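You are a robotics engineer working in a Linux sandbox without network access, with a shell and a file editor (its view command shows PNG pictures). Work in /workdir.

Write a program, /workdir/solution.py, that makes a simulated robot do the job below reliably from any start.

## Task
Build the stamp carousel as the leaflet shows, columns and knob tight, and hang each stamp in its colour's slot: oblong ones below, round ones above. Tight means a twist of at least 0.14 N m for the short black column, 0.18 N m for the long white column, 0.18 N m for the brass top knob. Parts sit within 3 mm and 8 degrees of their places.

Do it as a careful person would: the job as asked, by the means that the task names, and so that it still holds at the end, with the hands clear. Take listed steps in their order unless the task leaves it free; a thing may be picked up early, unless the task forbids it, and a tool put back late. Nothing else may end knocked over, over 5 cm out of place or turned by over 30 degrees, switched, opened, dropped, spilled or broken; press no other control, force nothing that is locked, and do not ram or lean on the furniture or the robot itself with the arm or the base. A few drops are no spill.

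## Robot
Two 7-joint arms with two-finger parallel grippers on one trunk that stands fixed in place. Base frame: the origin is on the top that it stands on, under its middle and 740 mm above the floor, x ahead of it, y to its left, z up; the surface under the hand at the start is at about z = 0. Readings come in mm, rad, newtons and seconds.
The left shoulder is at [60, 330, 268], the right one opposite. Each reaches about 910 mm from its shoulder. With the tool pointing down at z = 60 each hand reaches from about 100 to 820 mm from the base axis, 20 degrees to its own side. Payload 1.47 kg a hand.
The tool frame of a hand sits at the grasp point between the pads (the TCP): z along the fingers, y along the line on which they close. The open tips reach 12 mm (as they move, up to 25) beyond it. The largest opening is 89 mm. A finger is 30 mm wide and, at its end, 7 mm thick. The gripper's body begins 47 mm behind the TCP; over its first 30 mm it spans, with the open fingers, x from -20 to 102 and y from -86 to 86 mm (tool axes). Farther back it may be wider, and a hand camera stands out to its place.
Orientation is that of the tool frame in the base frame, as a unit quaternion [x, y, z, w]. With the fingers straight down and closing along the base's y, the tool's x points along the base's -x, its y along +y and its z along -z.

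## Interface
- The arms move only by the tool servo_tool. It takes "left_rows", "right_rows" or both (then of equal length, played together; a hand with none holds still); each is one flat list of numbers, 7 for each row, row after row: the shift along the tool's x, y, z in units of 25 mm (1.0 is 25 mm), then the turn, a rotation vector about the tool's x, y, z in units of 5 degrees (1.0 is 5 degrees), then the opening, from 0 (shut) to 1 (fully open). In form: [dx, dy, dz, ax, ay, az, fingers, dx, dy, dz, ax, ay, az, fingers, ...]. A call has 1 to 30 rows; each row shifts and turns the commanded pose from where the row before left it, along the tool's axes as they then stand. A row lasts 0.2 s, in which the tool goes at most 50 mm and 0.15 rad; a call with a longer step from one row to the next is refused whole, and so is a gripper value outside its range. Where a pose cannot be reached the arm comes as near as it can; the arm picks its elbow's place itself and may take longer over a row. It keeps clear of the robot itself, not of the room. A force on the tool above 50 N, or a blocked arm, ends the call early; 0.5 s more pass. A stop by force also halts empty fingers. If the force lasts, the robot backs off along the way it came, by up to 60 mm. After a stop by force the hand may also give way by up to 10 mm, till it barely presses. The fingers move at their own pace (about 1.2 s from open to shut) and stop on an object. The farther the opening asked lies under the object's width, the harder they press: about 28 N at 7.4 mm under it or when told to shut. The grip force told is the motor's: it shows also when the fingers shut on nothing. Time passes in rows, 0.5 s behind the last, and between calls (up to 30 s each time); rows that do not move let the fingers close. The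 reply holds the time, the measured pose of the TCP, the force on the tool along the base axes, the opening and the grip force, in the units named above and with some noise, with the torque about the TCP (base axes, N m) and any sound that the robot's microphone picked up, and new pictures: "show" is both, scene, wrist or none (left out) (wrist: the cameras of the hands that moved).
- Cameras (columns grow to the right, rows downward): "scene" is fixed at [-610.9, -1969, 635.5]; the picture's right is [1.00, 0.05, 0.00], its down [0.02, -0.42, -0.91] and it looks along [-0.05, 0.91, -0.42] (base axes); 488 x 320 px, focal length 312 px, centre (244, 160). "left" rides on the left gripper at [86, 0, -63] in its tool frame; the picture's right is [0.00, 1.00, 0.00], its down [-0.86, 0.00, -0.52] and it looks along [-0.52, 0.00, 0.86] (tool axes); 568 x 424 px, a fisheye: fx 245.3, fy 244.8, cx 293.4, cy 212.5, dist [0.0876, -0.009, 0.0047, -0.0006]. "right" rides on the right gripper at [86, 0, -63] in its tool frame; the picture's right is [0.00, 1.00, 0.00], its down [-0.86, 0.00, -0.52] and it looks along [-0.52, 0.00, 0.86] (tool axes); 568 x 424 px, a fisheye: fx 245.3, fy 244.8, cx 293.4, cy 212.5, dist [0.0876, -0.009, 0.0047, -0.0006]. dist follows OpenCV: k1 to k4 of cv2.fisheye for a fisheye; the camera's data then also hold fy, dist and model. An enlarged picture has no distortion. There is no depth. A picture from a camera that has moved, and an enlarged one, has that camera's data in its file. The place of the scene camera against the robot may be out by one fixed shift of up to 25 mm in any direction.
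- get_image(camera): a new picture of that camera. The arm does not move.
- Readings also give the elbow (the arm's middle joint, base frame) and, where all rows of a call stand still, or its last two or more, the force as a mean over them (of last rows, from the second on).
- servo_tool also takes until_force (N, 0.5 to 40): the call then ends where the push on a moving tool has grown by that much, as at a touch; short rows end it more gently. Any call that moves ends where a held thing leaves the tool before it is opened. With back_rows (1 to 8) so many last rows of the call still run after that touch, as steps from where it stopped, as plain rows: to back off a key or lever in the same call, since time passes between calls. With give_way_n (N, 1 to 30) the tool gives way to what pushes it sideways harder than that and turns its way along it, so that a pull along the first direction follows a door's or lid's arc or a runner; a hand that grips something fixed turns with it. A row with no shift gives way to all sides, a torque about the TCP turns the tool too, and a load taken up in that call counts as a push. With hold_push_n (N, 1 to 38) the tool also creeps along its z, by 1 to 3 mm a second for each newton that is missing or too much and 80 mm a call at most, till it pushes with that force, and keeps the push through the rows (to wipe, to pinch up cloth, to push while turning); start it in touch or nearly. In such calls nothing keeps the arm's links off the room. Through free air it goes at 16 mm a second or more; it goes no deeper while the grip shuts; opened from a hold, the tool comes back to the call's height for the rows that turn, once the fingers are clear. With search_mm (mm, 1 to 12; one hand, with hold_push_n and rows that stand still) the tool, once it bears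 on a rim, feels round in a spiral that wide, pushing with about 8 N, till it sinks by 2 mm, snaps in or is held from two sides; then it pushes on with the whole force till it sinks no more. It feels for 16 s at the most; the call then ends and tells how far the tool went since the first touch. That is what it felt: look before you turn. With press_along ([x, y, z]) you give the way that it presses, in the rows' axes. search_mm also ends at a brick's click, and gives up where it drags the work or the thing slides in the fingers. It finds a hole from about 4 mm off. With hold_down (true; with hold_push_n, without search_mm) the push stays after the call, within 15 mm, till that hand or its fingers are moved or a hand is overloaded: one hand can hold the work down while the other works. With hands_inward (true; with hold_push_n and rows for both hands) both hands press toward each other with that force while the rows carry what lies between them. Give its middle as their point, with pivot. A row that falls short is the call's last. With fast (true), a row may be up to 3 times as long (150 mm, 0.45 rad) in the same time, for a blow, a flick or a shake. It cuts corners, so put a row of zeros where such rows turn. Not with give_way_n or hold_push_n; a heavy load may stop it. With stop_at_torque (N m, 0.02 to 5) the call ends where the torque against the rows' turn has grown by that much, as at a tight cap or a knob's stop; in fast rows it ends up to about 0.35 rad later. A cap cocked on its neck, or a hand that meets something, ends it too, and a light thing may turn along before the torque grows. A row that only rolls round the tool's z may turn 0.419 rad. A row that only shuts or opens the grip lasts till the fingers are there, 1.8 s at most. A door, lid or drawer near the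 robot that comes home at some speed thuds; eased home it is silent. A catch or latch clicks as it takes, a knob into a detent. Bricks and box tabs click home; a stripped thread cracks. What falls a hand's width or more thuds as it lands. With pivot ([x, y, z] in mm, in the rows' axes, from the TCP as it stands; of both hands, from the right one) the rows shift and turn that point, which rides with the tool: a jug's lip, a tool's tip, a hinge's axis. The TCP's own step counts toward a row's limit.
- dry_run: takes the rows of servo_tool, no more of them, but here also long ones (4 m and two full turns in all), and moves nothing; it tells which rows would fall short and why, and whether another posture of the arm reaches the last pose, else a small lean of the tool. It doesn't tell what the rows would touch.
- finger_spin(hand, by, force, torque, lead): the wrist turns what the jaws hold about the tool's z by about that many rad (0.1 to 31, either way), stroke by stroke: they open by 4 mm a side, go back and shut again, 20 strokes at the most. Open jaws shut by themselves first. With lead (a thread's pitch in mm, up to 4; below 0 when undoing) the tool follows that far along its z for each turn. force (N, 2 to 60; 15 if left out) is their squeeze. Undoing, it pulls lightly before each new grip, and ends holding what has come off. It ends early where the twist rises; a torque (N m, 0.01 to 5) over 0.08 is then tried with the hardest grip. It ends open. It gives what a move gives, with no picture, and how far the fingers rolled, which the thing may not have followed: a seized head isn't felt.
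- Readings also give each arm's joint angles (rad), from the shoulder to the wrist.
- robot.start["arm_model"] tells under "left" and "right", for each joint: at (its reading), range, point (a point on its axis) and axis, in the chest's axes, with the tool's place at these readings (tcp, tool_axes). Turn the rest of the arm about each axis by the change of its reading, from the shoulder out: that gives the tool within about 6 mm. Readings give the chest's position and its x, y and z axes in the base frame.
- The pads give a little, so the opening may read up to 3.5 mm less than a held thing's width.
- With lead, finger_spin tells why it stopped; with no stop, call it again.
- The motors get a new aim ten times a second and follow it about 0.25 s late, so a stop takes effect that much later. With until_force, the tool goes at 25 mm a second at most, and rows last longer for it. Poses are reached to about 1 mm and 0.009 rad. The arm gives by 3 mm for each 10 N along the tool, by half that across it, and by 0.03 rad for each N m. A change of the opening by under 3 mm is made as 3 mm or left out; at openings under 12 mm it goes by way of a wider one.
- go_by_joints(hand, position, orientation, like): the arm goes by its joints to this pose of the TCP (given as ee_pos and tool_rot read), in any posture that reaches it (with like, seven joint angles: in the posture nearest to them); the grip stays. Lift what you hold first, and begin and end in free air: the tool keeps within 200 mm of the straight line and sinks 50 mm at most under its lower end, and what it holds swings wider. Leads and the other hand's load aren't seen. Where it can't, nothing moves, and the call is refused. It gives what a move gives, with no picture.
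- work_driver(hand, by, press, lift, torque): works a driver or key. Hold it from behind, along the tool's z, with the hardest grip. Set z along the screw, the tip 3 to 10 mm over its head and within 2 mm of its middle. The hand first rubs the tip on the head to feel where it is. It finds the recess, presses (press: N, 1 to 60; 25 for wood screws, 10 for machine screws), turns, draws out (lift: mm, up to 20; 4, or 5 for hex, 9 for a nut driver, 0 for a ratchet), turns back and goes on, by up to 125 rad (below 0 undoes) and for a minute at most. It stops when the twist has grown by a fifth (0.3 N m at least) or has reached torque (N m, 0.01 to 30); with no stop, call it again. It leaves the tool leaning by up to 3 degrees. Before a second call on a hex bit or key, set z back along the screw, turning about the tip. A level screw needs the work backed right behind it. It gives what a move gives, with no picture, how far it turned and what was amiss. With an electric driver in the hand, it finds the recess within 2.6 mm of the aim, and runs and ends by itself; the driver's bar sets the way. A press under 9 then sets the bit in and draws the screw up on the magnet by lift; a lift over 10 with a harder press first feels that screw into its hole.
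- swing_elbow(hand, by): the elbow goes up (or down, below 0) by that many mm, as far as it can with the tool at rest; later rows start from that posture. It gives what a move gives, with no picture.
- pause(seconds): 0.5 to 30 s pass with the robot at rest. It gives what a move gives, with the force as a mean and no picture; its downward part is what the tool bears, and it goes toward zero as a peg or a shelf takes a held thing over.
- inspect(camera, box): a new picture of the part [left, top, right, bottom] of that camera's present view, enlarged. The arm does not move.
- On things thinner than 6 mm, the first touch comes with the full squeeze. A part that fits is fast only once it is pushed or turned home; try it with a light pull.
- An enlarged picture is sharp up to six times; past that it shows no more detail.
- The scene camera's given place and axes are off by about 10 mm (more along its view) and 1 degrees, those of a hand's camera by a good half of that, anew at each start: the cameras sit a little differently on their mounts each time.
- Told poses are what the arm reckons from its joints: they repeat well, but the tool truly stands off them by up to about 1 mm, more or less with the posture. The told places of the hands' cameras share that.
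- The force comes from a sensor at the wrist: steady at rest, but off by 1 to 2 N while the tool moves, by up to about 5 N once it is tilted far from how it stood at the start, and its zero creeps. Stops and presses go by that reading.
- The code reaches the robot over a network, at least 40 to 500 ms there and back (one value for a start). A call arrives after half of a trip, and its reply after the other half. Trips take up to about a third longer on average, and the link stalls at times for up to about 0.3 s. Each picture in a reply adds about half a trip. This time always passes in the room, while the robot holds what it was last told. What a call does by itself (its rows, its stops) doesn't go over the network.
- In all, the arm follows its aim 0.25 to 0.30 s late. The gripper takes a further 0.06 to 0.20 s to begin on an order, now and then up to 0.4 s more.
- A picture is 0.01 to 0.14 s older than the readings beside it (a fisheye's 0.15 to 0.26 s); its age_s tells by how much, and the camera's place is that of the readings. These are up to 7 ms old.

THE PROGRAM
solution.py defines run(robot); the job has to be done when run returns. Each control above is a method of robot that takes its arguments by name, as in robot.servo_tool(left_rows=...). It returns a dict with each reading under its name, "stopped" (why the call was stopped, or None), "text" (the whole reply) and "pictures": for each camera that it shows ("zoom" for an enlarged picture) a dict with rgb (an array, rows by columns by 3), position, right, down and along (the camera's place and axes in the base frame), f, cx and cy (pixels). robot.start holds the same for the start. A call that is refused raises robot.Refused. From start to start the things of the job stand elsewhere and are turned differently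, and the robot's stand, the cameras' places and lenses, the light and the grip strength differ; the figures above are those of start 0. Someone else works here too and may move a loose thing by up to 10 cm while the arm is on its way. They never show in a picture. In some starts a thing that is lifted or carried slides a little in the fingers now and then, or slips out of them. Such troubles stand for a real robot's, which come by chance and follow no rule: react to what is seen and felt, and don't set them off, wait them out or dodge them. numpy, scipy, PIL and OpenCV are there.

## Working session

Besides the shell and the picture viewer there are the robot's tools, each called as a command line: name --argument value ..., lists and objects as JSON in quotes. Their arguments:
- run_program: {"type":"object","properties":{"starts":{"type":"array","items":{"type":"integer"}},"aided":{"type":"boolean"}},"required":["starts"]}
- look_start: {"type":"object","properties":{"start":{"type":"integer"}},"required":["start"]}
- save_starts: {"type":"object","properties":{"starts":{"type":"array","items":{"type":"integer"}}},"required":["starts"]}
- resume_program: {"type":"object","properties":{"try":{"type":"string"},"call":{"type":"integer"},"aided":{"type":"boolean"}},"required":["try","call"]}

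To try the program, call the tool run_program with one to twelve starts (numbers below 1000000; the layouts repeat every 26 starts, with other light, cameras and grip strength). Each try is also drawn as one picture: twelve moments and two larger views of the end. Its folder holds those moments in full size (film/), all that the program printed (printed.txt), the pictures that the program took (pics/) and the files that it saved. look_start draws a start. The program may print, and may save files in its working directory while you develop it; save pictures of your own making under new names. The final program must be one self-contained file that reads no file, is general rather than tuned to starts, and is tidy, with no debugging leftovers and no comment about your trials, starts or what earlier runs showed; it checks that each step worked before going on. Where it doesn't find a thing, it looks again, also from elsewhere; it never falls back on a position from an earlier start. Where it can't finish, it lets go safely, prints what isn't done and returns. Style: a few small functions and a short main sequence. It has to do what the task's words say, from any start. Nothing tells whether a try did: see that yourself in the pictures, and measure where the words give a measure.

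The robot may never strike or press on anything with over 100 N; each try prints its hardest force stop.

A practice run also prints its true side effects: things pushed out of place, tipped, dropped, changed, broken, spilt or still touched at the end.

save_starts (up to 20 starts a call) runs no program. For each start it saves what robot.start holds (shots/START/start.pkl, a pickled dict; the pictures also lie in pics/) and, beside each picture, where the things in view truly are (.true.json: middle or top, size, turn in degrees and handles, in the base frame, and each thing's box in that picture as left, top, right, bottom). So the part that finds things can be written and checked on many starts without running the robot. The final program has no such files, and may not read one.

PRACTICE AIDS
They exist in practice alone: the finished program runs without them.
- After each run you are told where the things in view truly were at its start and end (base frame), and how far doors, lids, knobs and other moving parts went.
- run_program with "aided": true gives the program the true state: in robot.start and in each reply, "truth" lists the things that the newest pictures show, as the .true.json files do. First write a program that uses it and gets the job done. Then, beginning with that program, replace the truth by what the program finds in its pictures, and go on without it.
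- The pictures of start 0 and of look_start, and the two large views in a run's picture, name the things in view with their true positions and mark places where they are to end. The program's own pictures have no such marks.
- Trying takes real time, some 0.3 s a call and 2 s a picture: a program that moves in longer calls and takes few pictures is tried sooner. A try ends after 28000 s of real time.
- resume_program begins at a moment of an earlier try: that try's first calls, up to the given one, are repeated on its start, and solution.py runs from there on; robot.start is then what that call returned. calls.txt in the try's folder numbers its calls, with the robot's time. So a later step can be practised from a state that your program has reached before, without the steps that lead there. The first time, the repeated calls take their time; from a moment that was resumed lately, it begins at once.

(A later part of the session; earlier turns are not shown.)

```bash
cd /workdir; cat src/30_hand* src/40_cell*
```

```text
# ---------------------------------------------------------------- the hands

SWEEP = np.array([600, 600, 350, 450, 250, 300, 110])  # mm that a hand may travel for a radian of each joint
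BERTH = 13  # the room that the robot asks for round its links
LEEWAY = 18  # extra room between the links and the furniture, as the elbow picks its own place
STILL = np.zeros(3), np.zeros(3)


def shortest_path(costs, free):
    """The cheapest chain of nodes from node 0 to node 1 whose legs are all free, or None."""
    while True:
        path, before = [1], dijkstra(costs, indices=0, return_predecessors=True)[1]
        if before[1] < 0:
            return None
        while path[0]:
            path.insert(0, before[path[0]])
        blocked = next((leg for leg in zip(path, path[1:]) if not free(*leg)), None)
        if blocked is None:
            return path
        costs[blocked] = np.inf


class Hand:
    """One arm with its gripper and camera."""

    def __init__(self, cell, name):
        self.cell, self.name = cell, name
        self.arm = Kinematics(cell.reply['arm_model'][name], np.array(cell.reply['chest position']))
        self.side = np.sign(self.arm.shoulder[1])
        self.bias = np.zeros(3)  # by which this arm's readings differ from the first one's
        self.mount = np.zeros(6)  # by how much the camera sits shifted and turned
        self.table_colour = np.float32([150, 140, 115])
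        self.aim, self.opening = self.pose, self.width
        self.load, self.hold = None, None  # the thing held, and its pose in the tool frame
        self.misfits = 0  # how often the load, held as it is, would not go into its place
        self.rest = None  # the posture in which it waits
        self.goal, self.barred = self.q, []  # the posture last gone to, and those that have led nowhere

    def read(self, what):
        return np.array(self.cell.reply[f'{self.name}_{what}'], float)

    @property
    def pose(self):
        return Pose(self.read('ee_pos') - self.bias, Rotation.from_quat(self.read('tool_rot')).as_matrix())

    @property
    def q(self):
        return self.read('joint angles')

    @property
    def width(self):
        return float(self.read('grip_width'))

    @property
    def other(self):
        return next(hand for hand in self.cell.hands if hand is not self)

    def end_balls(self):
        balls = hand_balls(round(self.width))
        return np.vstack([balls, placed(self.hold, self.load.kind.balls)]) if self.load else balls

    def balls(self):
        tool, near, far = self.arm.body(self.q)
        return np.vstack([near, far, placed(tool, self.end_balls())])

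    def berth(self, q=None, end=None):
        """The balls that the other arm has to keep out of."""
        tool, near, far = self.arm.body(self.q if q is None else q)
        end = placed(tool, self.end_balls() if end is None else end)
        return np.vstack([near + [0, 0, 0, BERTH], far + [0, 0, 0, BERTH + 7], end])

    def screens(self):
        """The parts of the robot that may stand in this hand's pictures, as solids."""
        tool, half, tip = self.pose, self.width / 2, fingertip(self.width)
        gripper = [(tool.nudged([0, side * (half + out), tip - back]), size) for side in (1, -1)
                   for out, back, size in [(4, 5, (16, 4, 6)), (7.5, 30, (16, 7.5, 21)), (23, 62, (18, 19, 14))]]
        gripper.append((tool.nudged([0, 0, -66]), (24, 50, 20)))
        balls = np.vstack([self.arm.body(self.q)[1], self.other.balls()])
        return gripper + [(Pose(ball[:3]), (ball[3], ball[3])) for ball in balls if 12 < ball[3] > ball[2] - tool.p[2] - 60]

    def look(self):
        self.cell.call('pause', seconds=0.5)
        return View(self, self.cell.call('get_image', camera=self.name)['pictures'][self.name])

    def gap(self, q, solids, end, rival):
        """The room that a posture leaves to the solids, the arm itself and the balls round the other arm."""
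        tool, near, far = self.arm.body(q)
        links, end = np.vstack([near[-4:], far]), placed(tool, end)
        return min(solids.gap(np.vstack([links + [0, 0, 0, LEEWAY], end])).min(),
                   ball_gap(np.vstack([links, end]), rival), ball_gap(np.vstack([far[-5:], end]), near) - BERTH)

    def strain(self, q):
        """By how much a posture falls short of the room that the elbow needs in a straight move."""
        elbow = self.arm.body(q)[2][:5]
        return max(0, 8 - self.cell.solids().gap(elbow).min(), 300 * (0.03 - self.arm.slack(q)))

    def reach(self, poses, solids, end, margin, rival=None):
        """A posture at the first pose from which the others can be gone through with that margin, or None."""
        if any(solids.gap(placed(pose, end)).min() < margin for pose in poses[::-1]):
            return None
        rival = self.other.berth(self.other.rest) if rival is None else rival
        failed = [q for q in self.barred if alike(self.arm.chain(q)[0], poses[0])]
        for first in self.arm.postures(poses[0]) if len(failed) < 2 else ():
            if any(np.abs(first - q).max() < 0.3 for q in failed):
                continue
            q = first
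            for pose in poses:
                before, q = q, self.arm.solve(pose, q)
                if (not self.arm.allows(q) or self.arm.slack(q) < min(0.12, 0.02 * margin)
                        or np.abs(q - before).max() > 2 or self.gap(q, solids, end, rival) < margin):
                    break
            else:
                return first
        return None

    def route(self, goal, margin):
        """Postures that lead to the goal by straight moves of the joints, or None; near its ends the margin shrinks."""
        solids, end, rival, start = self.cell.solids(), self.end_balls(), self.other.berth(), self.q
        slack = [min(margin, self.gap(q, solids, end, rival) - 1.5) for q in (start, goal)]
        nodes = []
        for share in (0, 0.5, 1):
            q = start + share * (goal - start)
            nodes += [q + lift * np.array([0, -1, 0, 0, 0, np.cos(q[4]), 0]) for lift in (0.15, 0.4)]
            tool = self.arm.chain(q)[0]
            facing = bearing(tool.p - self.arm.shoulder)
            nodes += [self.arm.solve(tool + lift * Z, q) for lift in (60, 160)]
            nodes += [self.arm.folded(facing, roll, lean) for roll in {start[6], goal[6], q[6]} for lean in (0.75, 1)]

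        def usable(q):
            return (self.arm.allows(q) and self.arm.ahead(q) > 85 and self.arm.chain(q)[0].p[2] > 120
                    and self.gap(q, solids, end, rival) > margin)

        nodes = [start, goal, *filter(usable, nodes)]

        @lru_cache(None)
        def free(i, j):
            count = int(np.abs(nodes[j] - nodes[i]) @ SWEEP / 25) + 3
            way, steps = np.linspace(nodes[i], nodes[j], count), np.arange(count)
            tips = np.array([self.arm.chain(q)[0].p for q in way])
            if tips[:, 2].min() < min(tips[0, 2], tips[-1, 2]) - 35:
                return False
            rise = (steps - count / 6).clip(0)
            first, last = slack[0] if i == 0 else margin, slack[1] if j == 1 else margin
            need = np.minimum(first + rise, last + rise[::-1]).clip(None, margin)
            return all(self.gap(way[k], solids, end, rival) >= need[k] for k in sorted(steps[1:-1], key=lambda k: k % 5))

        for _ in range(6):
            costs = cdist(nodes, nodes, 'chebyshev') + 0.8
            path = shortest_path(costs, free)
            if path:
                return [nodes[k] for k in path[1:]]
            tries = [nodes[k] + RANDOM.normal(0, [0.3, 0.3, 0.3, 0.3, 0.2, 0.3, 0.8]) for k in (0, 1, -1) * 15]
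            nodes += [q for q in tries if usable(q)][:12]
        return None

    def swing(self, q, pose=None, splits=3):
        """Goes straight to a posture, in halves if need be."""
        start, pose = self.q, pose or self.arm.chain(q)[0]
        strays = np.linalg.norm(self.arm.chain((start + q) / 2)[0].p - (self.pose.p + pose.p) / 2) > 120
        reply = None if strays else self.cell.call(
            'go_by_joints', hand=self.name, position=(pose.p + self.bias).tolist(), like=q.tolist(),
            orientation=Rotation.from_matrix(pose.R).as_quat().tolist())
        if reply:
            self.aim = self.pose if reply['stopped'] else pose
            self.feel()
            if reply['stopped']:
                raise Trouble(reply['stopped'])
            if np.abs(self.q - q).max() > 0.9:
                raise NoWay(f'the {self.name} arm has taken another posture')
        elif splits:
            self.swing((start + q) / 2, None, splits - 1)
            self.swing(q, pose, splits - 1)
        else:
            raise NoWay(f'the {self.name} arm finds no way')

    def travel(self, goal, pose=None):
        """Goes to a posture, and to the pose meant by it, round everything that is known."""
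        self.goal = goal
        try:
            route = self.route(goal, 18) or self.route(goal, 9)
            if not route:
                raise NoWay(f'there is no free way for the {self.name} arm')
            for q in route[:-1]:
                self.swing(q)
            self.swing(goal, pose)
        except NoWay:
            self.barred.append(goal)
            raise

    def park(self):
        if np.abs(self.q - self.rest).max() > 0.3:
            self.travel(self.rest)

    def rows(self, rows, **options):
        """Plays rows of (shift in mm, turn in rad) along the tool's axes; tells whether they were cut short."""
        flat = [float(v) for shift, spin in rows
                for v in (*np.divide(shift, 25), *np.degrees(spin) / 5, min(1, self.opening / FULL_OPENING))]
        reply = self.cell.call('servo_tool', **{self.name + '_rows': flat}, **options)
        for shift, spin in rows:
            self.aim = self.aim.nudged(shift, spin)
        beyond = not reply or 'out of reach' in reply['text']
        if beyond and options:
            self.barred.append(self.goal)
        short = beyond or bool(reply['stopped'])
        if short or options.keys() - {'until_force'}:
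            self.aim = self.pose
        self.feel()
        return short

    def slide(self, target, speed=150, **options):
        """Moves the tool on a straight line; tells whether it was stopped on the way."""
        start, q = self.aim, self.arm.solve(target, self.q)
        if q is not None and self.strain(q) > self.strain(self.q) + 0.5:
            raise NoWay(f'there is no room for the {self.name} elbow')
        shift, spin = target.p - start.p, rotvec(start.R.T @ target.R)
        count = int(max(np.linalg.norm(shift) / (0.2 * speed), np.linalg.norm(spin) / 0.1)) + 1
        rows = [((start.R @ from_rotvec(spin * k / count)).T @ shift / count, spin / count) for k in range(count)]
        return any(self.rows(rows[k:k + 30], **options) for k in range(0, count, 30))

    def withdraw(self, distance):
        """Draws the hand back along its fingers, or else straight up."""
        for target in (self.aim.nudged([0, 0, -distance]), self.aim + distance * Z):
            with suppress(NoWay):
                return self.slide(target)

    def grip(self, opening):
        self.opening = opening
        self.rows([STILL])

    def feel(self):
        """Notices when the load has slipped out of the fingers."""
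        if self.load and self.width < 14:
            thing, self.load = self.load, None
            thing.last_seen = self.pose @ self.hold
            raise Trouble(f'the {thing.name} slipped out of the fingers')

    def close_on(self, thing, pose, width, excess=3):
        """Shuts the fingers on a thing, which they centre and square up between them."""
        self.grip(0)
        if not width - 5 < self.width < width + excess:
            raise Trouble(f'the fingers did not close well on the {thing.name}')
        hold, level = self.pose.inverse() @ pose, thing.kind.tips * Z
        self.load = thing
        self.hold = Pose(hold @ level * [1, 0, 1], frame(hold.axis * [1, 0, 1], hold.R[:, 0])).nudged(-level)
        thing.pose, thing.last_seen, self.misfits = None, pose, 0

    def give_up_load(self):
        thing, self.load = self.load, None
        thing.pose = thing.last_seen = self.pose @ self.hold


# ---------------------------------------------------------------- the workplace

NEAR, FAR = np.array([[-360, -572], [428, 592]])  # the table's corners, from where the base is put out
MAST = [(Pose([-45, 0, 400], turn(Y, -0.1)), (30, 400)), (Pose([0, 0, 30]), (52, 32))]
LEAFLET_LEAN = turn(Y, 0.35)


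def furniture(middle, leaflet):
    """The table, the walls behind and to its left, the cabinet to its right and the leaflet's stand, as solids.
    As long as the leaflet has not been found, a wider stretch is kept free for it."""
    foot, width = (middle + 200 * X, 290) if leaflet is None else (leaflet, 213)
    return [(Pose(middle + [0, 0, -515]), (2000, 2000, 500)),
            (Pose(middle + [FAR[0] + 500, 0, 0]), (500, 2000, 2000)),
            (Pose(middle + [0, FAR[1] + 493, 0]), (2000, 500, 2000)),
            (Pose(middle + [490, NEAR[1] - 515, 0]), (500, 500, 2000)),
            (Pose(foot, LEAFLET_LEAN).nudged([37, 0, 142]), (40, width, 142))]


class Cell:
    """The robot, and what it knows of the things round it."""

    def __init__(self, robot):
        self.robot, self.reply = robot, robot.start
        self.hands = [Hand(self, 'left'), Hand(self, 'right')]
        self.middle, self.leaflet = None, None  # of the table, and of the leaflet's lower edge
        self.base = Thing('base', BASE)
        self.things = [self.base, *job_list(self.base)]
        self.shaken = False  # whether the carousel may have been moved
        self.doubted = False  # whether the last glance at it suggested so
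        self.wound = 0.0  # how its uppermost disc was turned when the last thread was tightened
        self.kept_clear = []  # solids in which nothing is to be put down for now
        self.verdicts = {}  # what has been worked out about holds since the robot last moved

    def call(self, control, **arguments):
        """The robot's reply, or None if it refuses."""
        try:
            reply = getattr(self.robot, control)(**arguments)
        except self.robot.Refused:
            return None
        if 'left_ee_pos' in reply:
            self.reply, self.verdicts = reply, {}
        return reply

    def fixed(self, *without):
        items = [] if self.middle is None else furniture(self.middle, self.leaflet)
        items += MAST + [(Pose(hand.arm.shoulder * [1, 1, 0]), (65, 12)) for hand in self.hands]
        return items + [item for thing in self.things if thing.pose and thing not in without for item in thing.solids()]

    def solids(self, *without):
        """What the arms have to keep clear of."""
        return Solids(self.fixed(*without))

    def screens(self, *without):
        """What may block a camera's view."""
        return Solids(self.fixed(*without) + [item for hand in self.hands if hand.load not in (None, *without)
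                                              for item in hand.load.solids(hand.pose @ hand.hold)])

    def has_room(self, thing, pose):
        return self.solids().gap(placed(pose, thing.kind.balls)).min() > -6

    def on_table(self, points):
        if self.middle is None:
            return (np.abs(points[:, :2] - [250, 0]) < 350).all(1)
        spots = (points - self.middle)[:, :2]
        return ((spots > NEAR + 8) & (spots < FAR - 8)).all(1)

    def nearest_hands(self, point):
        return sorted(self.hands, key=lambda hand: apart(hand.arm.shoulder, point))

    def carrier(self):
        return next((hand for hand in self.hands if hand.load), None)

    def lost(self):
        return [thing for thing in self.things if not thing.pose and all(hand.load is not thing for hand in self.hands)]

    def loose(self):
        return [thing for thing in self.things if thing.pose and not thing.seated]

    def carousel(self):
        return [thing for thing in self.things if thing.seated or thing.pose and thing.mounted]

    def plates(self):
        return [thing for thing in self.carousel() if thing.kind.is_plate]

    def move_carousel(self, part, pose):
        """Takes a part's new pose: the whole carousel shifts with it, and what rests on a disc turns with it."""
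        change, shift = pose @ part.pose.inverse(), pose.p - part.pose.p
        for thing in self.carousel():
            thing.pose = change @ thing.pose if part.keyed and thing.rests_on(part) else thing.pose + shift
```

```bash
cd /workdir; cat src/50_find*
```

```text
# ---------------------------------------------------------------- finding things

SURE, LIKELY, SEEN = 0.5, 0.35, 0.3  # shares of a thing's outline that the pictures bear out
SLOT_PLAY = 2.4  # how far short of its slot's end a stamp may hang
# How far a pose may be out, in mm along and rad round three axes.
ROUGHLY = np.array([20, 20, 12, 0, 0, 0])
ON_TABLE = np.array([6, 6, 0, 0, 0, 0.3])
ANYHOW = np.array([6, 6, 6, 0.2, 0.2, 0.2])
IN_HAND = np.array([2, 0.15, 2, 0.005, 0.075, 0.04])
IN_SLOT = np.array([4, 1.5, 0.5, 0, 0, 0.2])
ON_STUD = np.array([2, 2, 0, 0, 0, 0.08])
ON_THREAD = np.array([0.7, 0.7, 3, 0.01, 0.01, 0])
MOUNT_SPREAD = np.array([6, 6, 8, 0.012, 0.012, 0.012])


def base_in(cell, view):
    """The base's pose in a view of an uncorrected camera, with the quality of that find."""
    best, screens = (0, None), cell.screens(cell.base)
    for _, guess in guesses(view, BASE, BASE.main, Pose(), screens):
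        pose, quality = fit([view], cell.base, guess, screens, ROUGHLY, reaches=(14, 10, 6, 3))
        around = view.project(pose @ (90 * circle(24)))
        quality *= (view.has(around, 'table') & view.framed(around)).mean()
        best = best_of([best, (quality, pose)])
    return best


def find_base(cell):
    """Folds the arms up, which is safe in an unknown room, and rolls the hands till one of them sees the base."""
    senses = [np.sign(hand.q[6]) for hand in cell.hands]
    for roll, (hand, sense) in product((2.5, 1.25, 0, -1.25, -2.5), zip(cell.hands, senses)):
        facing = bearing(hand.pose.p - hand.arm.shoulder)
        if hand.side > 0:
            facing = max(facing, 0.1)  # keeps the elbow off the left wall
        hand.travel(hand.arm.folded(facing, sense * roll, lean=0.7))
        quality, pose = base_in(cell, hand.look())
        if quality > 0.4:
            cell.middle = pose.p * [1, 1, 0]
            cell.base.pose = Pose(cell.middle)
            return
    raise Trouble('the base is nowhere to be seen')


def choose_rest(cell, hand):
    """The folded posture that is swung as far from the other arm as it can be without passing a narrow spot."""
    postures = [hand.arm.folded(hand.side * angle) for angle in np.linspace(-0.5, 0.6, 12)]
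    room = [min(35, hand.gap(q, cell.solids(), hand_balls(60), hand.other.berth())) for q in postures]
    roomy = np.flatnonzero(np.array(room) == max(room))
    hand.rest = postures[next(k for k in roomy if k + 1 not in roomy)]


def tour(cell, hand, stops):
    """Takes a picture at each stop, from the first of its poses that can be reached."""
    views = []
    for poses in stops:
        for pose in poses:
            q = hand.reach([pose], cell.solids(), hand.end_balls(), 25)
            if q is not None and cell.on_table(pose.p[None]):
                with suppress(NoWay):
                    hand.travel(q, pose)
                    views.append(hand.look())
                    break
    return views


def overview(hand, shift=0.0):
    """Stops from which a hand sees its side of the table, looking this way and that along an arc."""
    foot, arc = hand.arm.shoulder * [1, 1, 0], [(1.3, -1), (0.35, -1), (-0.45, -1), (-0.95, 1), (-0.25, 1), (0.7, 1)]
    return [[Pose(foot + radius * heading(hand.side * (angle + shift)) + 300 * Z,
                  down(hand.side * (angle + shift + way * np.pi / 2))) for radius in (360, 300, 240)]
            for angle, way in arc]


def round_about(hand, point, heights):
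    """Stops from which a hand sees a point from all sides."""
    away = bearing(point - hand.arm.shoulder)
    return [[Pose(point * [1, 1, 0] + shift * heading(away) + (height + abs(shift) / 3) * Z,
                  down(away + hand.side * (k + 0.5 - len(heights) / 2) * 2 * np.pi / len(heights)))
             for shift in (0, 50, -50, 110, -110, -200)] for k, height in enumerate(heights)]


def round_carousel(cell, hand):
    """Stops from which a hand sees the carousel from the side, and the table under it."""
    return [[Pose(cell.base.pose.p + 170 * way + 170 * Z, down(bearing(way) + angle)) for angle in (0, 0.5, -0.5)]
            for way in circle(5)]


def calibrate(cell, hand, views):
    """Corrects a hand's camera by where it sees the base from many sides; returns the base's place by this arm."""
    screens, state = cell.screens(cell.base), np.zeros(8)
    finds = [(view, *base_in(cell, view)) for view in views]
    finds = [(view, pose) for view, quality, pose in finds if quality > 0.3 and apart(pose.p, cell.base.pose.p) < 45]
    if len(finds) < 3:
        raise Trouble(f'the {hand.name} camera does not see the base')

    def misses(x):
        hand.mount = x[:6] * MOUNT_SPREAD
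        pose = cell.base.pose + [*x[6:], 0]
        return np.concatenate([trace.merit * trace.misses(pose) for trace in traces] + [0.5 * x[:6]])

    for reach in (3, 2, 1.5):
        traces = [Trace(view, cell.base, pose, screens, reach) for view, pose in finds]
        state = least_squares(misses, state, loss='cauchy', f_scale=0.2 * reach, diff_step=1e-4).x
        misses(state)
        finds = [(view, cell.base.pose + [*state[6:], 0]) for view, _ in finds]
    return finds[0][1]


def find_leaflet(cell, views):
    """The middle of the leaflet's lower edge: where its rim has white paper inside and something else outside."""
    rim = np.array([(0, y, 0) for y in range(-200, 201, 50)] + list(product([0], (-210, 210), range(20, 150, 25))))
    inward = np.where(rim[:, 2:] > 0, -np.sign(rim[:, 1:2]) * Y, Z)
    feet, scores = cell.middle + np.mgrid[170:260:3, -200:201:3, 0:1].reshape(3, -1).T, 0
    for view, side in product(views, (1, -1)):
        pixels = view.project(feet[:, None] + (rim + 6 * side * inward) @ LEAFLET_LEAN.T)
        scores = scores + side * (view.has(pixels, 'white') & view.framed(pixels)).sum(1)
    return feet[np.argmax(scores)] if scores.max() > 30 else None


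def showing(views, thing, pose, screens):
    """The views that show a thing in that pose, the nearest first."""
    probes = pose @ thing.kind.main.probes
    views = [view for view in views if view.shows(probes, screens).mean() > 0.6]
    return sorted(views, key=lambda view: np.linalg.norm(view.eye - pose.p))[:4]


def colour_score(views, thing, pose):
    """How well the views bear out a thing's colours. On the table, white has to end at a white thing's outline."""
    body, scores = thing.kind.parts[0], [likeness(view, thing.kind, pose.p, pose.R) for view in views]
    for k, view in enumerate(views if body.colour == 'white' and pose.p[2] < 50 else ()):
        _, pixels, normals = view.outline(pose @ body.corners)
        around = pixels + 5 * normals
        scores[k] *= min(1, 1.2 - (view.has(around, 'grey') & view.framed(around)).mean())
    return np.mean(scores or 0)


def settle(views, thing, guess, screens, level=True):
    """Refines a guess at a thing at rest; returns how well the views bear it out, and the pose."""
    views, freedom = showing(views, thing, guess, screens), (ON_TABLE, np.eye(3)) if level else (ANYHOW, guess.R)
    if len(views) < (1 if level else 2):
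        return 0, guess
    pose, quality = fit(views, thing, guess, screens, *freedom, reaches=(9, 5, 3, 1.5))
    return quality * colour_score(views, thing, pose), pose


def spun(thing, pose, angle):
    middle = pose @ thing.kind.main.middle
    return upright(middle, angle) @ (pose - middle)


def best_of(finds):
    return max(finds, key=lambda find: find[0])


def candidates(views, thing, rest, screens):
    """The likeliest poses of a thing that rests that way, each with its rating."""
    seeds = sorted([(np.linalg.norm(view.eye - pose.p) / 2000 - score, pose)
                    for view, cue in product(views, thing.kind.cues)
                    for score, pose in guesses(view, thing.kind, cue, rest, screens)], key=lambda seed: seed[0])
    distinct = []
    for _, pose in seeds:
        if not any(apart(other.p, pose.p) < 12 and other.axis @ pose.axis > 0.9 for other in distinct):
            distinct.append(pose)
    scores, finds = [colour_score(showing(views, thing, pose, screens), thing, pose) for pose in distinct[:60]], []
    for k in np.argsort(scores)[::-1][:12]:
        if scores[k] > 0.45 and (len(finds) < 4 or max(rating for rating, _ in finds) < SURE):
            finds.append(settle(views, thing, distinct[k], screens))
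    finds += [settle(views, thing, spun(thing, pose, np.pi), screens)
              for rating, pose in finds if rating > 0.25 and pose.axis[2] < 0.9]
    if finds and 0.2 < best_of(finds)[0] < 0.62:
        pose = best_of(finds)[1]
        nearby = [pose + 7 * way for way in circle(6)] + [spun(thing, pose, angle) for angle in (0.3, -0.3)]
        finds += [settle(views, thing, guess, screens) for guess in nearby]
    return finds


def strays(cell, views, thing, screens):
    """The likeliest poses, each with its rating, of a thing that has landed on a plate of the carousel or its rim."""
    views = [view for view in views if apart(view.eye, cell.base.pose.p) < 290]
    grid, middle, finds = np.mgrid[-120:121:5, -120:121:5, 0:1].reshape(3, -1).T, thing.kind.height / 2 * Z, []
    for plate, rest in product(cell.plates(), thing.kind.rests) if len(views) > 2 else ():
        spots = plate.pose @ (grid + plate.kind.parts[1].corners[0] * Z + (rest @ middle) * Z)
        spots = spots[(np.linalg.norm(grid, axis=1) < plate.kind.radius + 25)]
        spots, axes = spots[screens.gap(np.c_[spots, np.full(len(spots), 5)]) > 0], headings(thing.kind, rest)
        origins = spots[:, None] - axes @ middle
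        scores = sum(standing_out(view, thing.kind, origins, axes) for view in views)
        for _ in range(3):
            spot, way = np.unravel_index(scores.argmax(), scores.shape)
            guess = Pose(origins[spot, way], axes[way])
            finds += [settle(views, thing, guess, screens, level) for level in (True, False)]
            scores[np.linalg.norm(spots - spots[spot], axis=1) < 12] = 0
    return finds


def read_label(views, thing, screens):
    """Turns an oblong stamp's pose half round if the views show its label on the other side."""
    for view in views if thing.kind.labels else ():
        side = np.sign((view.eye - thing.pose.p) @ thing.pose.R[:, 0])
        face = thing.pose @ np.array([(10 * side, y, z) for y in np.linspace(-13, 13, 9) for z in (5.5, 8, 10.5)])
        pixels = view.project(face)
        size = np.linalg.norm(pixels[12] - pixels[14]) * min(1, np.linalg.norm(pixels[1] - pixels[-2]) / 10)
        if view.shows(face, screens).all() and abs((view.eye - thing.pose.p) @ thing.pose.R[:, 0]) > 30:
            thing.label += side * (0.55 - view.has(pixels, 'wood in any light').mean()) * np.clip(size - 1, 0, 4)
    if thing.label < 0:
        thing.pose, thing.label = thing.pose @ upright([0, 0, 0], np.pi), -thing.label


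def read_hole(view, thing):
    """Turns a standing knob's pose over if the view shows that its hole is at the other end."""
    if thing.kind is KNOB and abs(thing.pose.axis[2]) > 0.9:
        top_up = thing.pose.axis[2] > 0
        spots = thing.pose @ (KNOB.height * top_up * Z + np.vstack([circle(6), 3.5 * circle(10)]))
        inner, outer = (view.rgb[view.index(view.project(points))].sum(-1)
                        for points in (spots, spots[:, None] + 6.5 * circle(8)))
        if (inner < 0.6 * outer.min(1)).any() == top_up:
            thing.pose = thing.pose @ Pose(KNOB.height * Z, turn(Y, np.pi))


def find_label(cell, thing):
    """Looks at an oblong stamp from all sides, to see which of them bears the label."""
    hand = cell.nearest_hands(thing.pose.p)[0]
    hand.other.park()
    read_label(tour(cell, hand, round_about(hand, thing.pose.p, [130] * 4)), thing, cell.screens(thing))
    thing.label = max(thing.label, 1)


def search(cell, views, lowest):
    """Looks for the lost things in the views, giving each place to the thing that suits it best.
    Returns all finds as (rating, thing, pose), the best first."""
    finds, lost = [], cell.lost()
    for thorough in (False, True):
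        screens = cell.screens()
        for thing in cell.lost():
            found = [find for rest in thing.kind.rests[:None if thorough else 1]
                     for find in candidates(views, thing, rest, screens)]
            found += strays(cell, views, thing, screens) if thorough and thing.last_seen else []
            finds += [(rating, thing, pose) for rating, pose in found
                      if sum(apart(pose.p, spot) < 20 for spot in thing.not_at) < 2]
        finds.sort(key=lambda find: -find[0] - 0.1 * find[1].kind.rests_as_usual(find[2]))
        for rating, thing, pose in finds:
            good = rating > (lowest if thorough or thing.kind.is_plate else 0.6)
            if good and not thing.pose and cell.has_room(thing, pose):
                thing.pose, thing.label = pose, 0
    for thing in lost:
        if thing.pose:
            read_label(views, thing, cell.screens(thing))
    return finds


def survey(cell):
    """Finds the base, corrects both cameras by it and finds the loose things."""
    find_base(cell)
    views, places = [], []
    for hand in cell.hands:
        choose_rest(cell, hand)
    for hand in cell.hands:
        hand.other.park()
        own = tour(cell, hand, overview(hand) + round_about(hand, cell.middle, (60, 170, 60, 170)))
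        places.append(calibrate(cell, hand, own))
        views += own
    cell.base.pose, cell.middle = places[0], places[0].p
    cell.hands[1].bias = places[1].p - places[0].p
    cell.leaflet = find_leaflet(cell, views)
    search(cell, views, LIKELY)


def locate(cell, thing):
    """Looks for a lost thing: round where it was last, then round the carousel, then all over the table.
    A doubtful find is looked at from close by."""
    near, shift, views, tried = (thing.last_seen or cell.base.pose).p, RANDOM.uniform(-0.25, 0.25), [], []
    first, second = cell.nearest_hands(near)

    def look_from(hand, stops, lowest):
        hand.other.park()
        views.extend(tour(cell, hand, stops))
        finds = [] if find_on_carousel(cell, views, thing, 0.45) else search(cell, views, lowest)
        return [pose.p for rating, other, pose in finds if other is thing and rating > 0.24 and not thing.pose
                and cell.has_room(thing, pose) and all(apart(pose.p, spot) > 30 for spot in tried)]

    for hand, stops in [(first, round_about(first, near, [max(170, near[2] + 130)] * 4)),
                        (first, round_carousel(cell, first)),
                        (first, overview(first, shift)), (second, overview(second, shift))]:
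        for spot in look_from(hand, stops, SURE)[:1]:
            tried.append(spot)
            closest = cell.nearest_hands(spot)[0]
            look_from(closest, round_about(closest, spot, [spot[2] + 130] * 4), LIKELY)
        if thing.pose:
            return
    if not find_on_carousel(cell, views, thing):
        thing.sought, thing.not_at = True, []
        raise Trouble(f'the {thing.name} is nowhere to be seen')


def find_carousel(cell):
    """Rises clear of wherever the carousel may now be and measures its base or its discs; returns the views."""
    plates = cell.plates()
    part, cell.shaken = plates[-1], True
    height = max(thing.pose.p[2] + thing.kind.height for thing in cell.carousel()) + 120
    for hand in cell.hands:
        with suppress(NoWay):
            hand.slide(hand.aim + max(0, height - hand.aim.p[2]) * Z)
    hand = next(hand for hand in cell.nearest_hands(part.pose.p) if not hand.load)
    hand.other.park()
    views = tour(cell, hand, round_about(hand, part.pose.p, [height] * 4))
    screens = cell.screens(*cell.carousel())
    finds = [settle(views, part, part.pose, screens), *candidates(views, part, Pose(part.pose.p * Z), screens)]
    rating, pose = best_of(finds)
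    if rating < 0.2:
        if not part.seated:
            lose(part)
        raise Trouble(f'the {part.name} is nowhere to be seen')
    cell.move_carousel(part, pose)
    for disc in plates[1:]:
        pose, quality = fit(views, disc, disc.pose, cell.screens(disc), ON_STUD, reaches=(9, 5, 3, 1.5))
        if quality > SEEN:
            cell.move_carousel(disc, pose)
    cell.shaken = False
    return views


# ---------------------------------------------------------------- checking by sight

def missing(cell, views, thing):
    """Whether the views show the spot where a thing should be, but not its colour."""
    main, screens = thing.kind.main, cell.screens(thing)
    probes = thing.pose @ main.probes
    hits = np.concatenate([view.has(view.project(probes), main.colour)[view.shows(probes, screens)] for view in views])
    return len(hits) > 15 and hits.mean() < 0.2


def lose(thing):
    thing.pose, thing.last_seen, thing.seated = None, thing.pose, False


def review(cell, view):
    """Follows up those loose things that the view shows to have been moved."""
    gone = [thing for thing in cell.loose() if apart(thing.pose.p, view.eye) < 300 and missing(cell, [view], thing)]
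    for thing in gone:
        lose(thing)
    if gone:
        search(cell, [view], SURE)
    for thing in gone:
        thing.pose = thing.pose or thing.last_seen


def check_target(cell, view, thing, limit):
    """Corrects the pose of the thing about to be taken, and calls the pick off if it is not as it was."""
    before = thing.pose
    thing.pose, quality = fit([view], thing, before, cell.screens(thing), ON_TABLE)
    thing.label = min(thing.label, 0.5)
    read_label([view], thing, cell.screens(thing))
    read_hole(view, thing)
    if quality < SEEN:
        thing.pose = before
        thing.not_at.append(before.p)
        lose(thing)
        search(cell, [view], SURE)
    if quality < SEEN or apart(thing.pose.p, before.p) > limit or thing.pose.R[:, 0] @ before.R[:, 0] < 0.95:
        raise Trouble(f'the {thing.name} is not where it was')


def check_hold(cell, view, hand):
    """Corrects the hold; that of a small thing only sideways and round its axis, unless it has plainly slid or swung."""
    thing, tool, before, screens = hand.load, hand.pose, hand.pose @ hand.hold, cell.screens(hand.load)
    pads, finds = tool.nudged([0, 0, fingertip(hand.width) - 11]), []
    freedom = IN_HAND * [1, 1, 1, 1, 1, abs(hand.hold.axis[2]) > 0.7]
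    for slide, swing in product((0, 6), (0, 0.13, -0.13, 0.27, -0.27, 0.4, -0.4)):
        guess = pads.nudged(slide * Z, swing * Y) @ pads.inverse() @ before
        pose, quality = fit([view], thing, guess, screens, freedom, tool.R, (2.5, 1.5, 1.5))
        unseen = Solids(thing.solids(pose)[:1]).hide(pose @ thing.kind.parts[-1].probes, view.eye).mean()
        finds.append((quality * (1 - slide / 75 - 0.3 * abs(swing)) * (1 - 0.4 * unseen), pose))
    quality, pose = best_of(finds)
    if quality > SEEN:
        hold, waist, ends = tool.inverse() @ pose, thing.kind.tips / 2 * Z, np.outer([0, thing.kind.height], Z)
        across_view = np.cross(pose @ ends - before @ ends, unit(before @ ends - view.eye))
        plain = thing.kind.is_plate or np.linalg.norm(across_view, axis=1).max() > 2.5
        turned = hand.hold @ upright([0, 0, 0], (before.inverse() @ pose).yaw)
        hand.hold = hold if plain else turned + Y * (hold @ waist - turned @ waist)


def check_carousel(cell, view, part):
    """Has the carousel measured anew if it does not seem to be where it was; the hand hides too much of it here."""
    quality = fit([view], part, part.pose, cell.screens(part), ON_STUD, reaches=(1.5,))[1]
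    cell.shaken = cell.doubted = quality < LIKELY and not cell.doubted
    if cell.shaken:
        raise Trouble(f'the {part.name} does not seem to be where it was')


def find_on_carousel(cell, views, thing, lowest=SEEN):
    """Looks for a thing that was let go at its place, and notes whether it sits right. Tells whether it is there."""
    if not (thing.last_seen and thing.support.seated) or apart(thing.last_seen.p, thing.place.p) > 40:
        return False
    place, freedom = thing.place, IN_SLOT if thing.hangs else ON_THREAD if thing.twist else ON_STUD
    spot = [*(thing.last_seen if thing.hangs else place).p[:2], place.p[2]]
    turns = [upright(spot, thing.last_seen.yaw + bearing(way)) for way in circle(72 if thing.kind.is_plate else 1)]
    tries = {turns[0], max(turns, key=lambda pose: colour_score(views, thing, pose))}
    pose, quality = max([fit(views, thing, guess, cell.screens(thing), freedom, place.R) for guess in tries],
                        key=lambda find: find[1])
    if quality < lowest:
        return False
    if freedom is ON_STUD:
        cell.move_carousel(cell.base, cell.base.pose + (pose.p - place.p))
    off = thing.place.inverse() @ pose
    home = off.p[0] < SLOT_PLAY and (np.abs(off.p) < [4, 4, 3]).all() if thing.hangs else np.linalg.norm(off.p) < 3
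    thing.seated = thing.tight and home and thing.faces_right(pose)
    thing.pose = upright(thing.place.p if thing.seated else pose.p, pose.yaw)
    return True
```

```bash
cd /workdir; cat src/60_plan*
```

```text
# ---------------------------------------------------------------- planning

ANGLES = np.radians(sorted(range(-165, 181, 15), key=abs))
EIGHTHS = np.radians([0, 45, -45, 90, -90, 135, -135])
LEANS, TILTS = (0, 0.26, -0.26, 0.47, -0.47, 0.62, -0.62), (0, 0.2, -0.2, 0.38, -0.38)
CARRY = 85  # the height at which fingers and loads pass over the things on the table
RUN_UP = 30  # from how far out a stamp is pushed
# What a grasp is asked for, in turn: the margin with which it leads on to the seat, if it has to; its leans, its own
# margin and the play beside each finger.
ANY_GRASP = [(None, LEANS[:1], 12, 9), (None, LEANS[:1], 6, 6), (None, LEANS[1:], 6, 6), (None, LEANS, 2, 4)]
DIRECT_GRASP = [(8, LEANS[:1], 12, 9), (8, LEANS[:1], 6, 6), (8, LEANS[1:], 6, 6), (2, LEANS, 6, 6)]
BEST_GRASP = [*DIRECT_GRASP, *ANY_GRASP[:3], (2, LEANS, 2, 4), ANY_GRASP[3]]


class Pick:
    """How a hand goes about taking a thing."""

    def __init__(self, hand, thing, tool, width, play):
        self.hand, self.thing, self.width, self.opening = hand, thing, width, round(width + 2 * play)
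        self.hold = tool.inverse() @ thing.pose
        top = (placed(thing.pose, thing.kind.balls) @ [0, 0, 1, 1]).max()
        self.back = max(top + 20, CARRY) - (tool @ [0, 0, fingertip(width)])[2]
        self.posture = None

    def tool(self, share=0.0):
        """The tool's pose at the thing as it now lies, or that share of the way back to where it hovers."""
        return (self.thing.pose @ self.hold.inverse()).nudged([0, 0, -share * self.back])


def at_tips(point, axes, width):
    """The tool's pose when its fingertips, shut on that width, are at the point."""
    return Pose(point, axes).nudged([0, 0, -fingertip(width)])


def grasps(hand, thing, leans, play):
    """Tool poses that take hold of a thing, each with the width closed on; the handiest come first."""
    axis = thing.pose.axis[2]
    if abs(axis) < 0.9:
        return grasps_lying(thing, leans, play)
    wish = thing.pose.yaw if thing.kind.labels else bearing(thing.pose.p - hand.arm.shoulder)
    return grasps_standing(thing, leans, wish) if axis > 0 else grasps_upturned(thing, wish)


def grasps_standing(thing, leans, wish):
    kind = thing.kind
    for shallow, lean, angle in product((1, 0)[:1 + thing.hangs], leans, ANGLES):
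        aside = shallow * 14 * np.sin(lean)  # brings the thing toward the fingers' lower corners
        point = thing.pose @ [0, 0, kind.tips + shallow * (15 - abs(aside)) * abs(np.sin(lean))]
        yield at_tips(point, down(wish + angle) @ turn(Y, lean), kind.width).nudged(aside * X), kind.width


def grasps_upturned(knob, wish):
    """By its neck from the side, to be handed over; else from above, to be put elsewhere."""
    neck = 2 * knob.kind.parts[0].half[0]
    for yaw in wish + ANGLES:
        axes = down(yaw) @ turn(Y, 1.05)
        yield at_tips(knob.pose @ (9 * Z) + 4 * heading(yaw) + 15 * axes[:, 0], axes, neck), neck
    for yaw in wish + ANGLES:
        yield at_tips(knob.pose @ (22 * Z), down(yaw), knob.kind.width), knob.kind.width


def grasps_lying(thing, leans, play):
    kind, pose = thing.kind, thing.pose
    floor = kind.lowest(pose) + 2.5 if kind.lowest(pose) > 5 else 0  # the fingertips keep farther off the carousel
    for lean, tilt, way, at in product(leans, TILTS[:1 if kind.labels else None], (-1, 1), kind.sides):
        axes, middle = down(bearing(way * pose.axis)) @ turn(X, tilt) @ turn(Y, lean), pose @ [0, 0, at]
        width = np.ptp(kind.parts[0].corners @ pose.R.T @ axes[:, 1])
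        depth = middle[2] - floor - 1.5 - (width / 2 + play + 7) * abs(np.sin(tilt)) - 15 * abs(np.sin(lean))
        if depth > 2:
            yield at_tips(middle - depth * axes[:, 2] / axes[2, 2], axes, width), width


def can_be_offered(thing, hold):
    """Whether the load is held from the side, with its top away from the camera and free for the other hand."""
    gripped_at = (hold.inverse() @ [0, 0, fingertip(thing.kind.width) - 11])[2]
    return hold.axis[0] < -0.8 and hold.axis[2] > -0.12 and gripped_at < thing.kind.tips - 11


def leads_to_seat(cell, pick, margin):
    """Whether a thing that is picked up so can be seated without being put down again."""
    hold = pick.hold
    case = pick.hand, pick.thing, margin, *np.rint(20 * hold.R[:, 0 if pick.thing.keyed else 2:]).flat
    if case not in cell.verdicts:
        cell.verdicts[case] = plan_seat(cell, pick.hand, pick.thing, hold, [margin])
    return cell.verdicts[case] or can_be_offered(pick.thing, hold)


def plan_pick(cell, thing, demands, extra=()):
    solids = Solids(cell.fixed(thing, thing.mounted and thing.support) + list(extra))
    for (onward, leans, margin, play), hand in product(demands, cell.nearest_hands(thing.pose.p)):
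        for tool, width in grasps(hand, thing, leans, play):
            pick = Pick(hand, thing, tool, width, play)
            if not onward or leads_to_seat(cell, pick, onward):
                way = [pick.tool(1), pick.tool(0.5), tool, *(tool + shift for shift in way_out(cell, thing))]
                pick.posture = hand.reach(way, solids, hand_balls(pick.opening), margin)
                if pick.posture is not None:
                    return pick
    return None


def crowds(cell, thing):
    """Whether a thing stands where the stamps go in, or could not be taken once the carousel is built."""
    distance, base = apart(thing.pose.p, cell.base.pose.p), cell.base.pose
    if thing.mounted or distance > 220:
        return False
    if thing.pose.axis[2] > 0.9 and distance < max(140, 110 + thing.kind.radius):
        return True
    return not plan_pick(cell, thing, ANY_GRASP[1:3], [(base + 78 * Z, (97, 36)), (base + 168 * Z, (68, 55))])


def choose_pick(cell, thing):
    """The pick of that thing, or of one that has to be put aside first."""
    others = sorted([other for other in cell.loose() if other is not thing and not other.mounted],
                    key=lambda other: apart(other.pose.p, thing.pose.p))
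    crowding = [other for other in others if thing is not cell.things[1] and crowds(cell, other)]
    hemming = [other for other in others if apart(other.pose.p, thing.pose.p) < 130 + other.kind.radius]
    for choice in [*crowding, thing, *hemming]:
        pick = plan_pick(cell, choice, BEST_GRASP if choice is thing else ANY_GRASP)
        if pick:
            if choice in hemming and choice not in crowding:
                cell.kept_clear.append((Pose(thing.pose.p), (130, 50)))
            return pick
    lose(thing)
    raise Trouble(f'no hand gets at the {thing.name}')


def tool_for(spot, rest, hold, yaw):
    """The tool's pose, facing that way, for its load to rest so at the spot."""
    tool = rest @ hold.inverse()
    return upright(spot, yaw - tool.yaw) @ tool


def seating_tool(thing, hold, yaw):
    return thing.place @ hold.inverse() if thing.keyed else tool_for(thing.place.p, Pose(), hold, yaw)


def way_in(thing):
    """The shifts from its place by which a thing comes to it, the farthest first."""
    out = thing.place.R[:, 0]
    mouth = (26 + thing.kind.parts[0].half[0]) * out + 14 * Z
    return [mouth + 31 * Z, mouth, 14 * Z] if thing.hangs else [50 * Z]


def way_out(cell, thing):
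    """The shifts by which a thing is lifted clear: off its seat, out from under a disc, or just straight up."""
    if thing.mounted:
        return way_in(thing)[::-1]
    balls, axis = placed(thing.pose, thing.kind.balls), cell.base.pose.p
    cover = max([plate.kind.radius for plate in cell.plates() if plate.pose.p[2] > balls[:, 2].max()], default=-np.inf)
    under = cover + 6 - (cdist(balls[:, :2], [axis[:2]])[:, 0] - balls[:, 3]).min()
    out = max(under, 0) * heading(bearing(balls[:, :3].mean(0) - axis))
    return [4 * Z, 4 * Z + out, CARRY * Z + out] if under > 0 else [CARRY * Z]


def held_well(thing, hold):
    """Whether a part to be screwed on is held along its axis, and any other part well above what it will rest on."""
    if thing.twist:
        return -hold.axis[2] > np.cos(0.08)
    corners = hold.inverse() @ [(x, 0, fingertip(thing.kind.width)) for x in (-15, 15)]
    return -hold.axis[2] > 0.75 and corners[:, 2].min() > thing.kind.tips - 2.5


def plan_seat(cell, hand, thing, hold, margins=(8, 1)):
    """The posture and pose from which a hand can seat a thing that it holds so, or None."""
    if not held_well(thing, hold):
        return None
    wish = thing.place.yaw if thing.hangs else bearing(thing.place.p - hand.arm.shoulder)
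    solids, end = cell.solids(thing, thing.support), hand_balls(thing.kind.width + 9)
    for margin, angle in product(margins, ANGLES[:1 if thing.keyed else None]):
        tool = seating_tool(thing, hold, wish + angle)
        way = [tool + shift for shift in way_in(thing)] + [tool]
        if thing.twist:
            way += [tool.nudged([0, 0, 0], [0, 0, roll]) for roll in (1, 2, 1, 0, -1, -2)]
        posture = hand.reach(way, solids, end, margin)
        if posture is not None:
            return posture, way[0]
    return None


def plan_push(cell, stamp):
    """The hand, posture and last pose for pushing in a stamp that hangs right, but short of its slot's end; or None."""
    place, off = stamp.place, stamp.place.inverse() @ stamp.pose
    if stamp.hangs and (np.abs(off.p) < [12, 3, 2]).all() and stamp.faces_right(stamp.pose):
        for quarter, hand, lean in product((0, 1, -1, 2), cell.nearest_hands(place.p), (0.26, 0.47, 0.62)):
            touch = place.nudged([11, 0, 54], lean * Y)
            tool = at_tips(touch @ [7 if quarter % 2 else 15, 0, 0], touch.R @ down(quarter * np.pi / 2), 0)
            posture = hand.reach([tool + RUN_UP * place.R[:, 0], tool], cell.solids(stamp), hand_balls(0), 3)
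            if posture is not None:
                return hand, posture, tool
    return None


def plan_handover(cell, giver):
    """Where a hand offers its load, low and over a clear spot, and the postures of both arms for it; or None."""
    if not can_be_offered(giver.load, giver.hold):
        return None
    tilt = np.pi / 4 + np.arcsin(giver.hold.axis[2]) / 2  # the same for both hands
    solids, axes = cell.solids(), down(giver.side * np.pi / 2) @ turn(Y, -tilt)
    spots = np.array(list(product((250, 330, 410), range(-200, 201, 50), (170, 230, 300))))
    costs = [spot[2] + abs(spot[1]) / 4 - min(200, apart(spot, cell.base.pose.p)) for spot in spots]
    for spot in spots[np.argsort(costs)]:
        offer = Pose(spot, axes)
        first = giver.reach([offer, offer.nudged([0, 0, -60])], solids, giver.end_balls(), 25)
        if first is not None:
            tool, rival = taking_tool(giver.load, offer @ giver.hold), giver.berth(first, hand_balls(26)) - [0, 0, 0, 23]
            second = giver.other.reach([tool.nudged([0, 0, -75]), tool], solids, hand_balls(46), 25, rival)
            if second is not None:
                return offer, first, second
    return None


def taking_tool(thing, pose):
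    return at_tips(pose @ [0, 0, thing.kind.tips], frame(-pose.axis, X), thing.kind.width)


def free_spots(cell, hand, radius, enough):
    """Spots on the table, at least 40 mm apart; roomy ones that both arms reach come first."""
    spots = cell.middle + np.mgrid[-175:176:25, -500:501:25, 0:1].reshape(3, -1).T
    taken = Solids(cell.fixed()[1:] + cell.kept_clear + [(cell.base.pose, (135, 50))])
    room = taken.gap(np.c_[spots + 8 * Z, np.full(len(spots), radius)])
    reaches = cdist(spots[:, :2], [other.arm.shoulder[:2] for other in cell.hands])
    costs = (4 * (np.abs(reaches - 445) - 175).clip(0).sum(1) - 6 * room.clip(None, enough)
             + np.linalg.norm(spots - hand.pose.p, axis=1) / 4 + RANDOM.uniform(0, 40, len(spots)))
    while room.max() > 8:
        spot = spots[np.argmin(np.where(room > 8, costs, np.inf))]
        room[np.linalg.norm(spots - spot, axis=1) < 40] = 0
        yield spot


def ways_down(cell, hand):
    """Postures above, and the tool's poses at, spots where a hand can put its load down standing or as it lay."""
    kind, standing = hand.load.kind, hand.hold.axis[2] < -0.75
    lay = hand.load.last_seen
    rest = Pose() if standing else lay - [*(lay @ [0, 0, kind.height / 2])[:2], kind.lowest(lay)]
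    solids, end = cell.solids(), np.vstack([hand_balls(round(hand.width + 14)), hand.end_balls()])
    for spot in free_spots(cell, hand, *((kind.radius, 50) if standing else (kind.height / 2, 100))):
        for angle in EIGHTHS:
            tool = tool_for(spot, rest, hand.hold, bearing(spot - hand.arm.shoulder) + angle)
            posture = hand.reach([tool + CARRY * Z, tool + CARRY / 2 * Z, tool + 2 * Z], solids, end, 8)
            if posture is not None:
                yield posture, tool
                if standing:
                    break


def plan_set_down(cell, hand):
    """A way to put the load down, if possible so that it can be taken straight to its seat from there."""
    thing, ways = hand.load, list(islice(ways_down(cell, hand), 40))
    for posture, tool in ways if thing.support.seated else ():
        thing.pose = tool @ hand.hold
        pick, thing.pose = plan_pick(cell, thing, DIRECT_GRASP[1:]), None
        if pick:
            return posture, tool
    if not ways:
        raise Trouble(f'there is no room to put the {thing.name} down')
    return ways[0]
```

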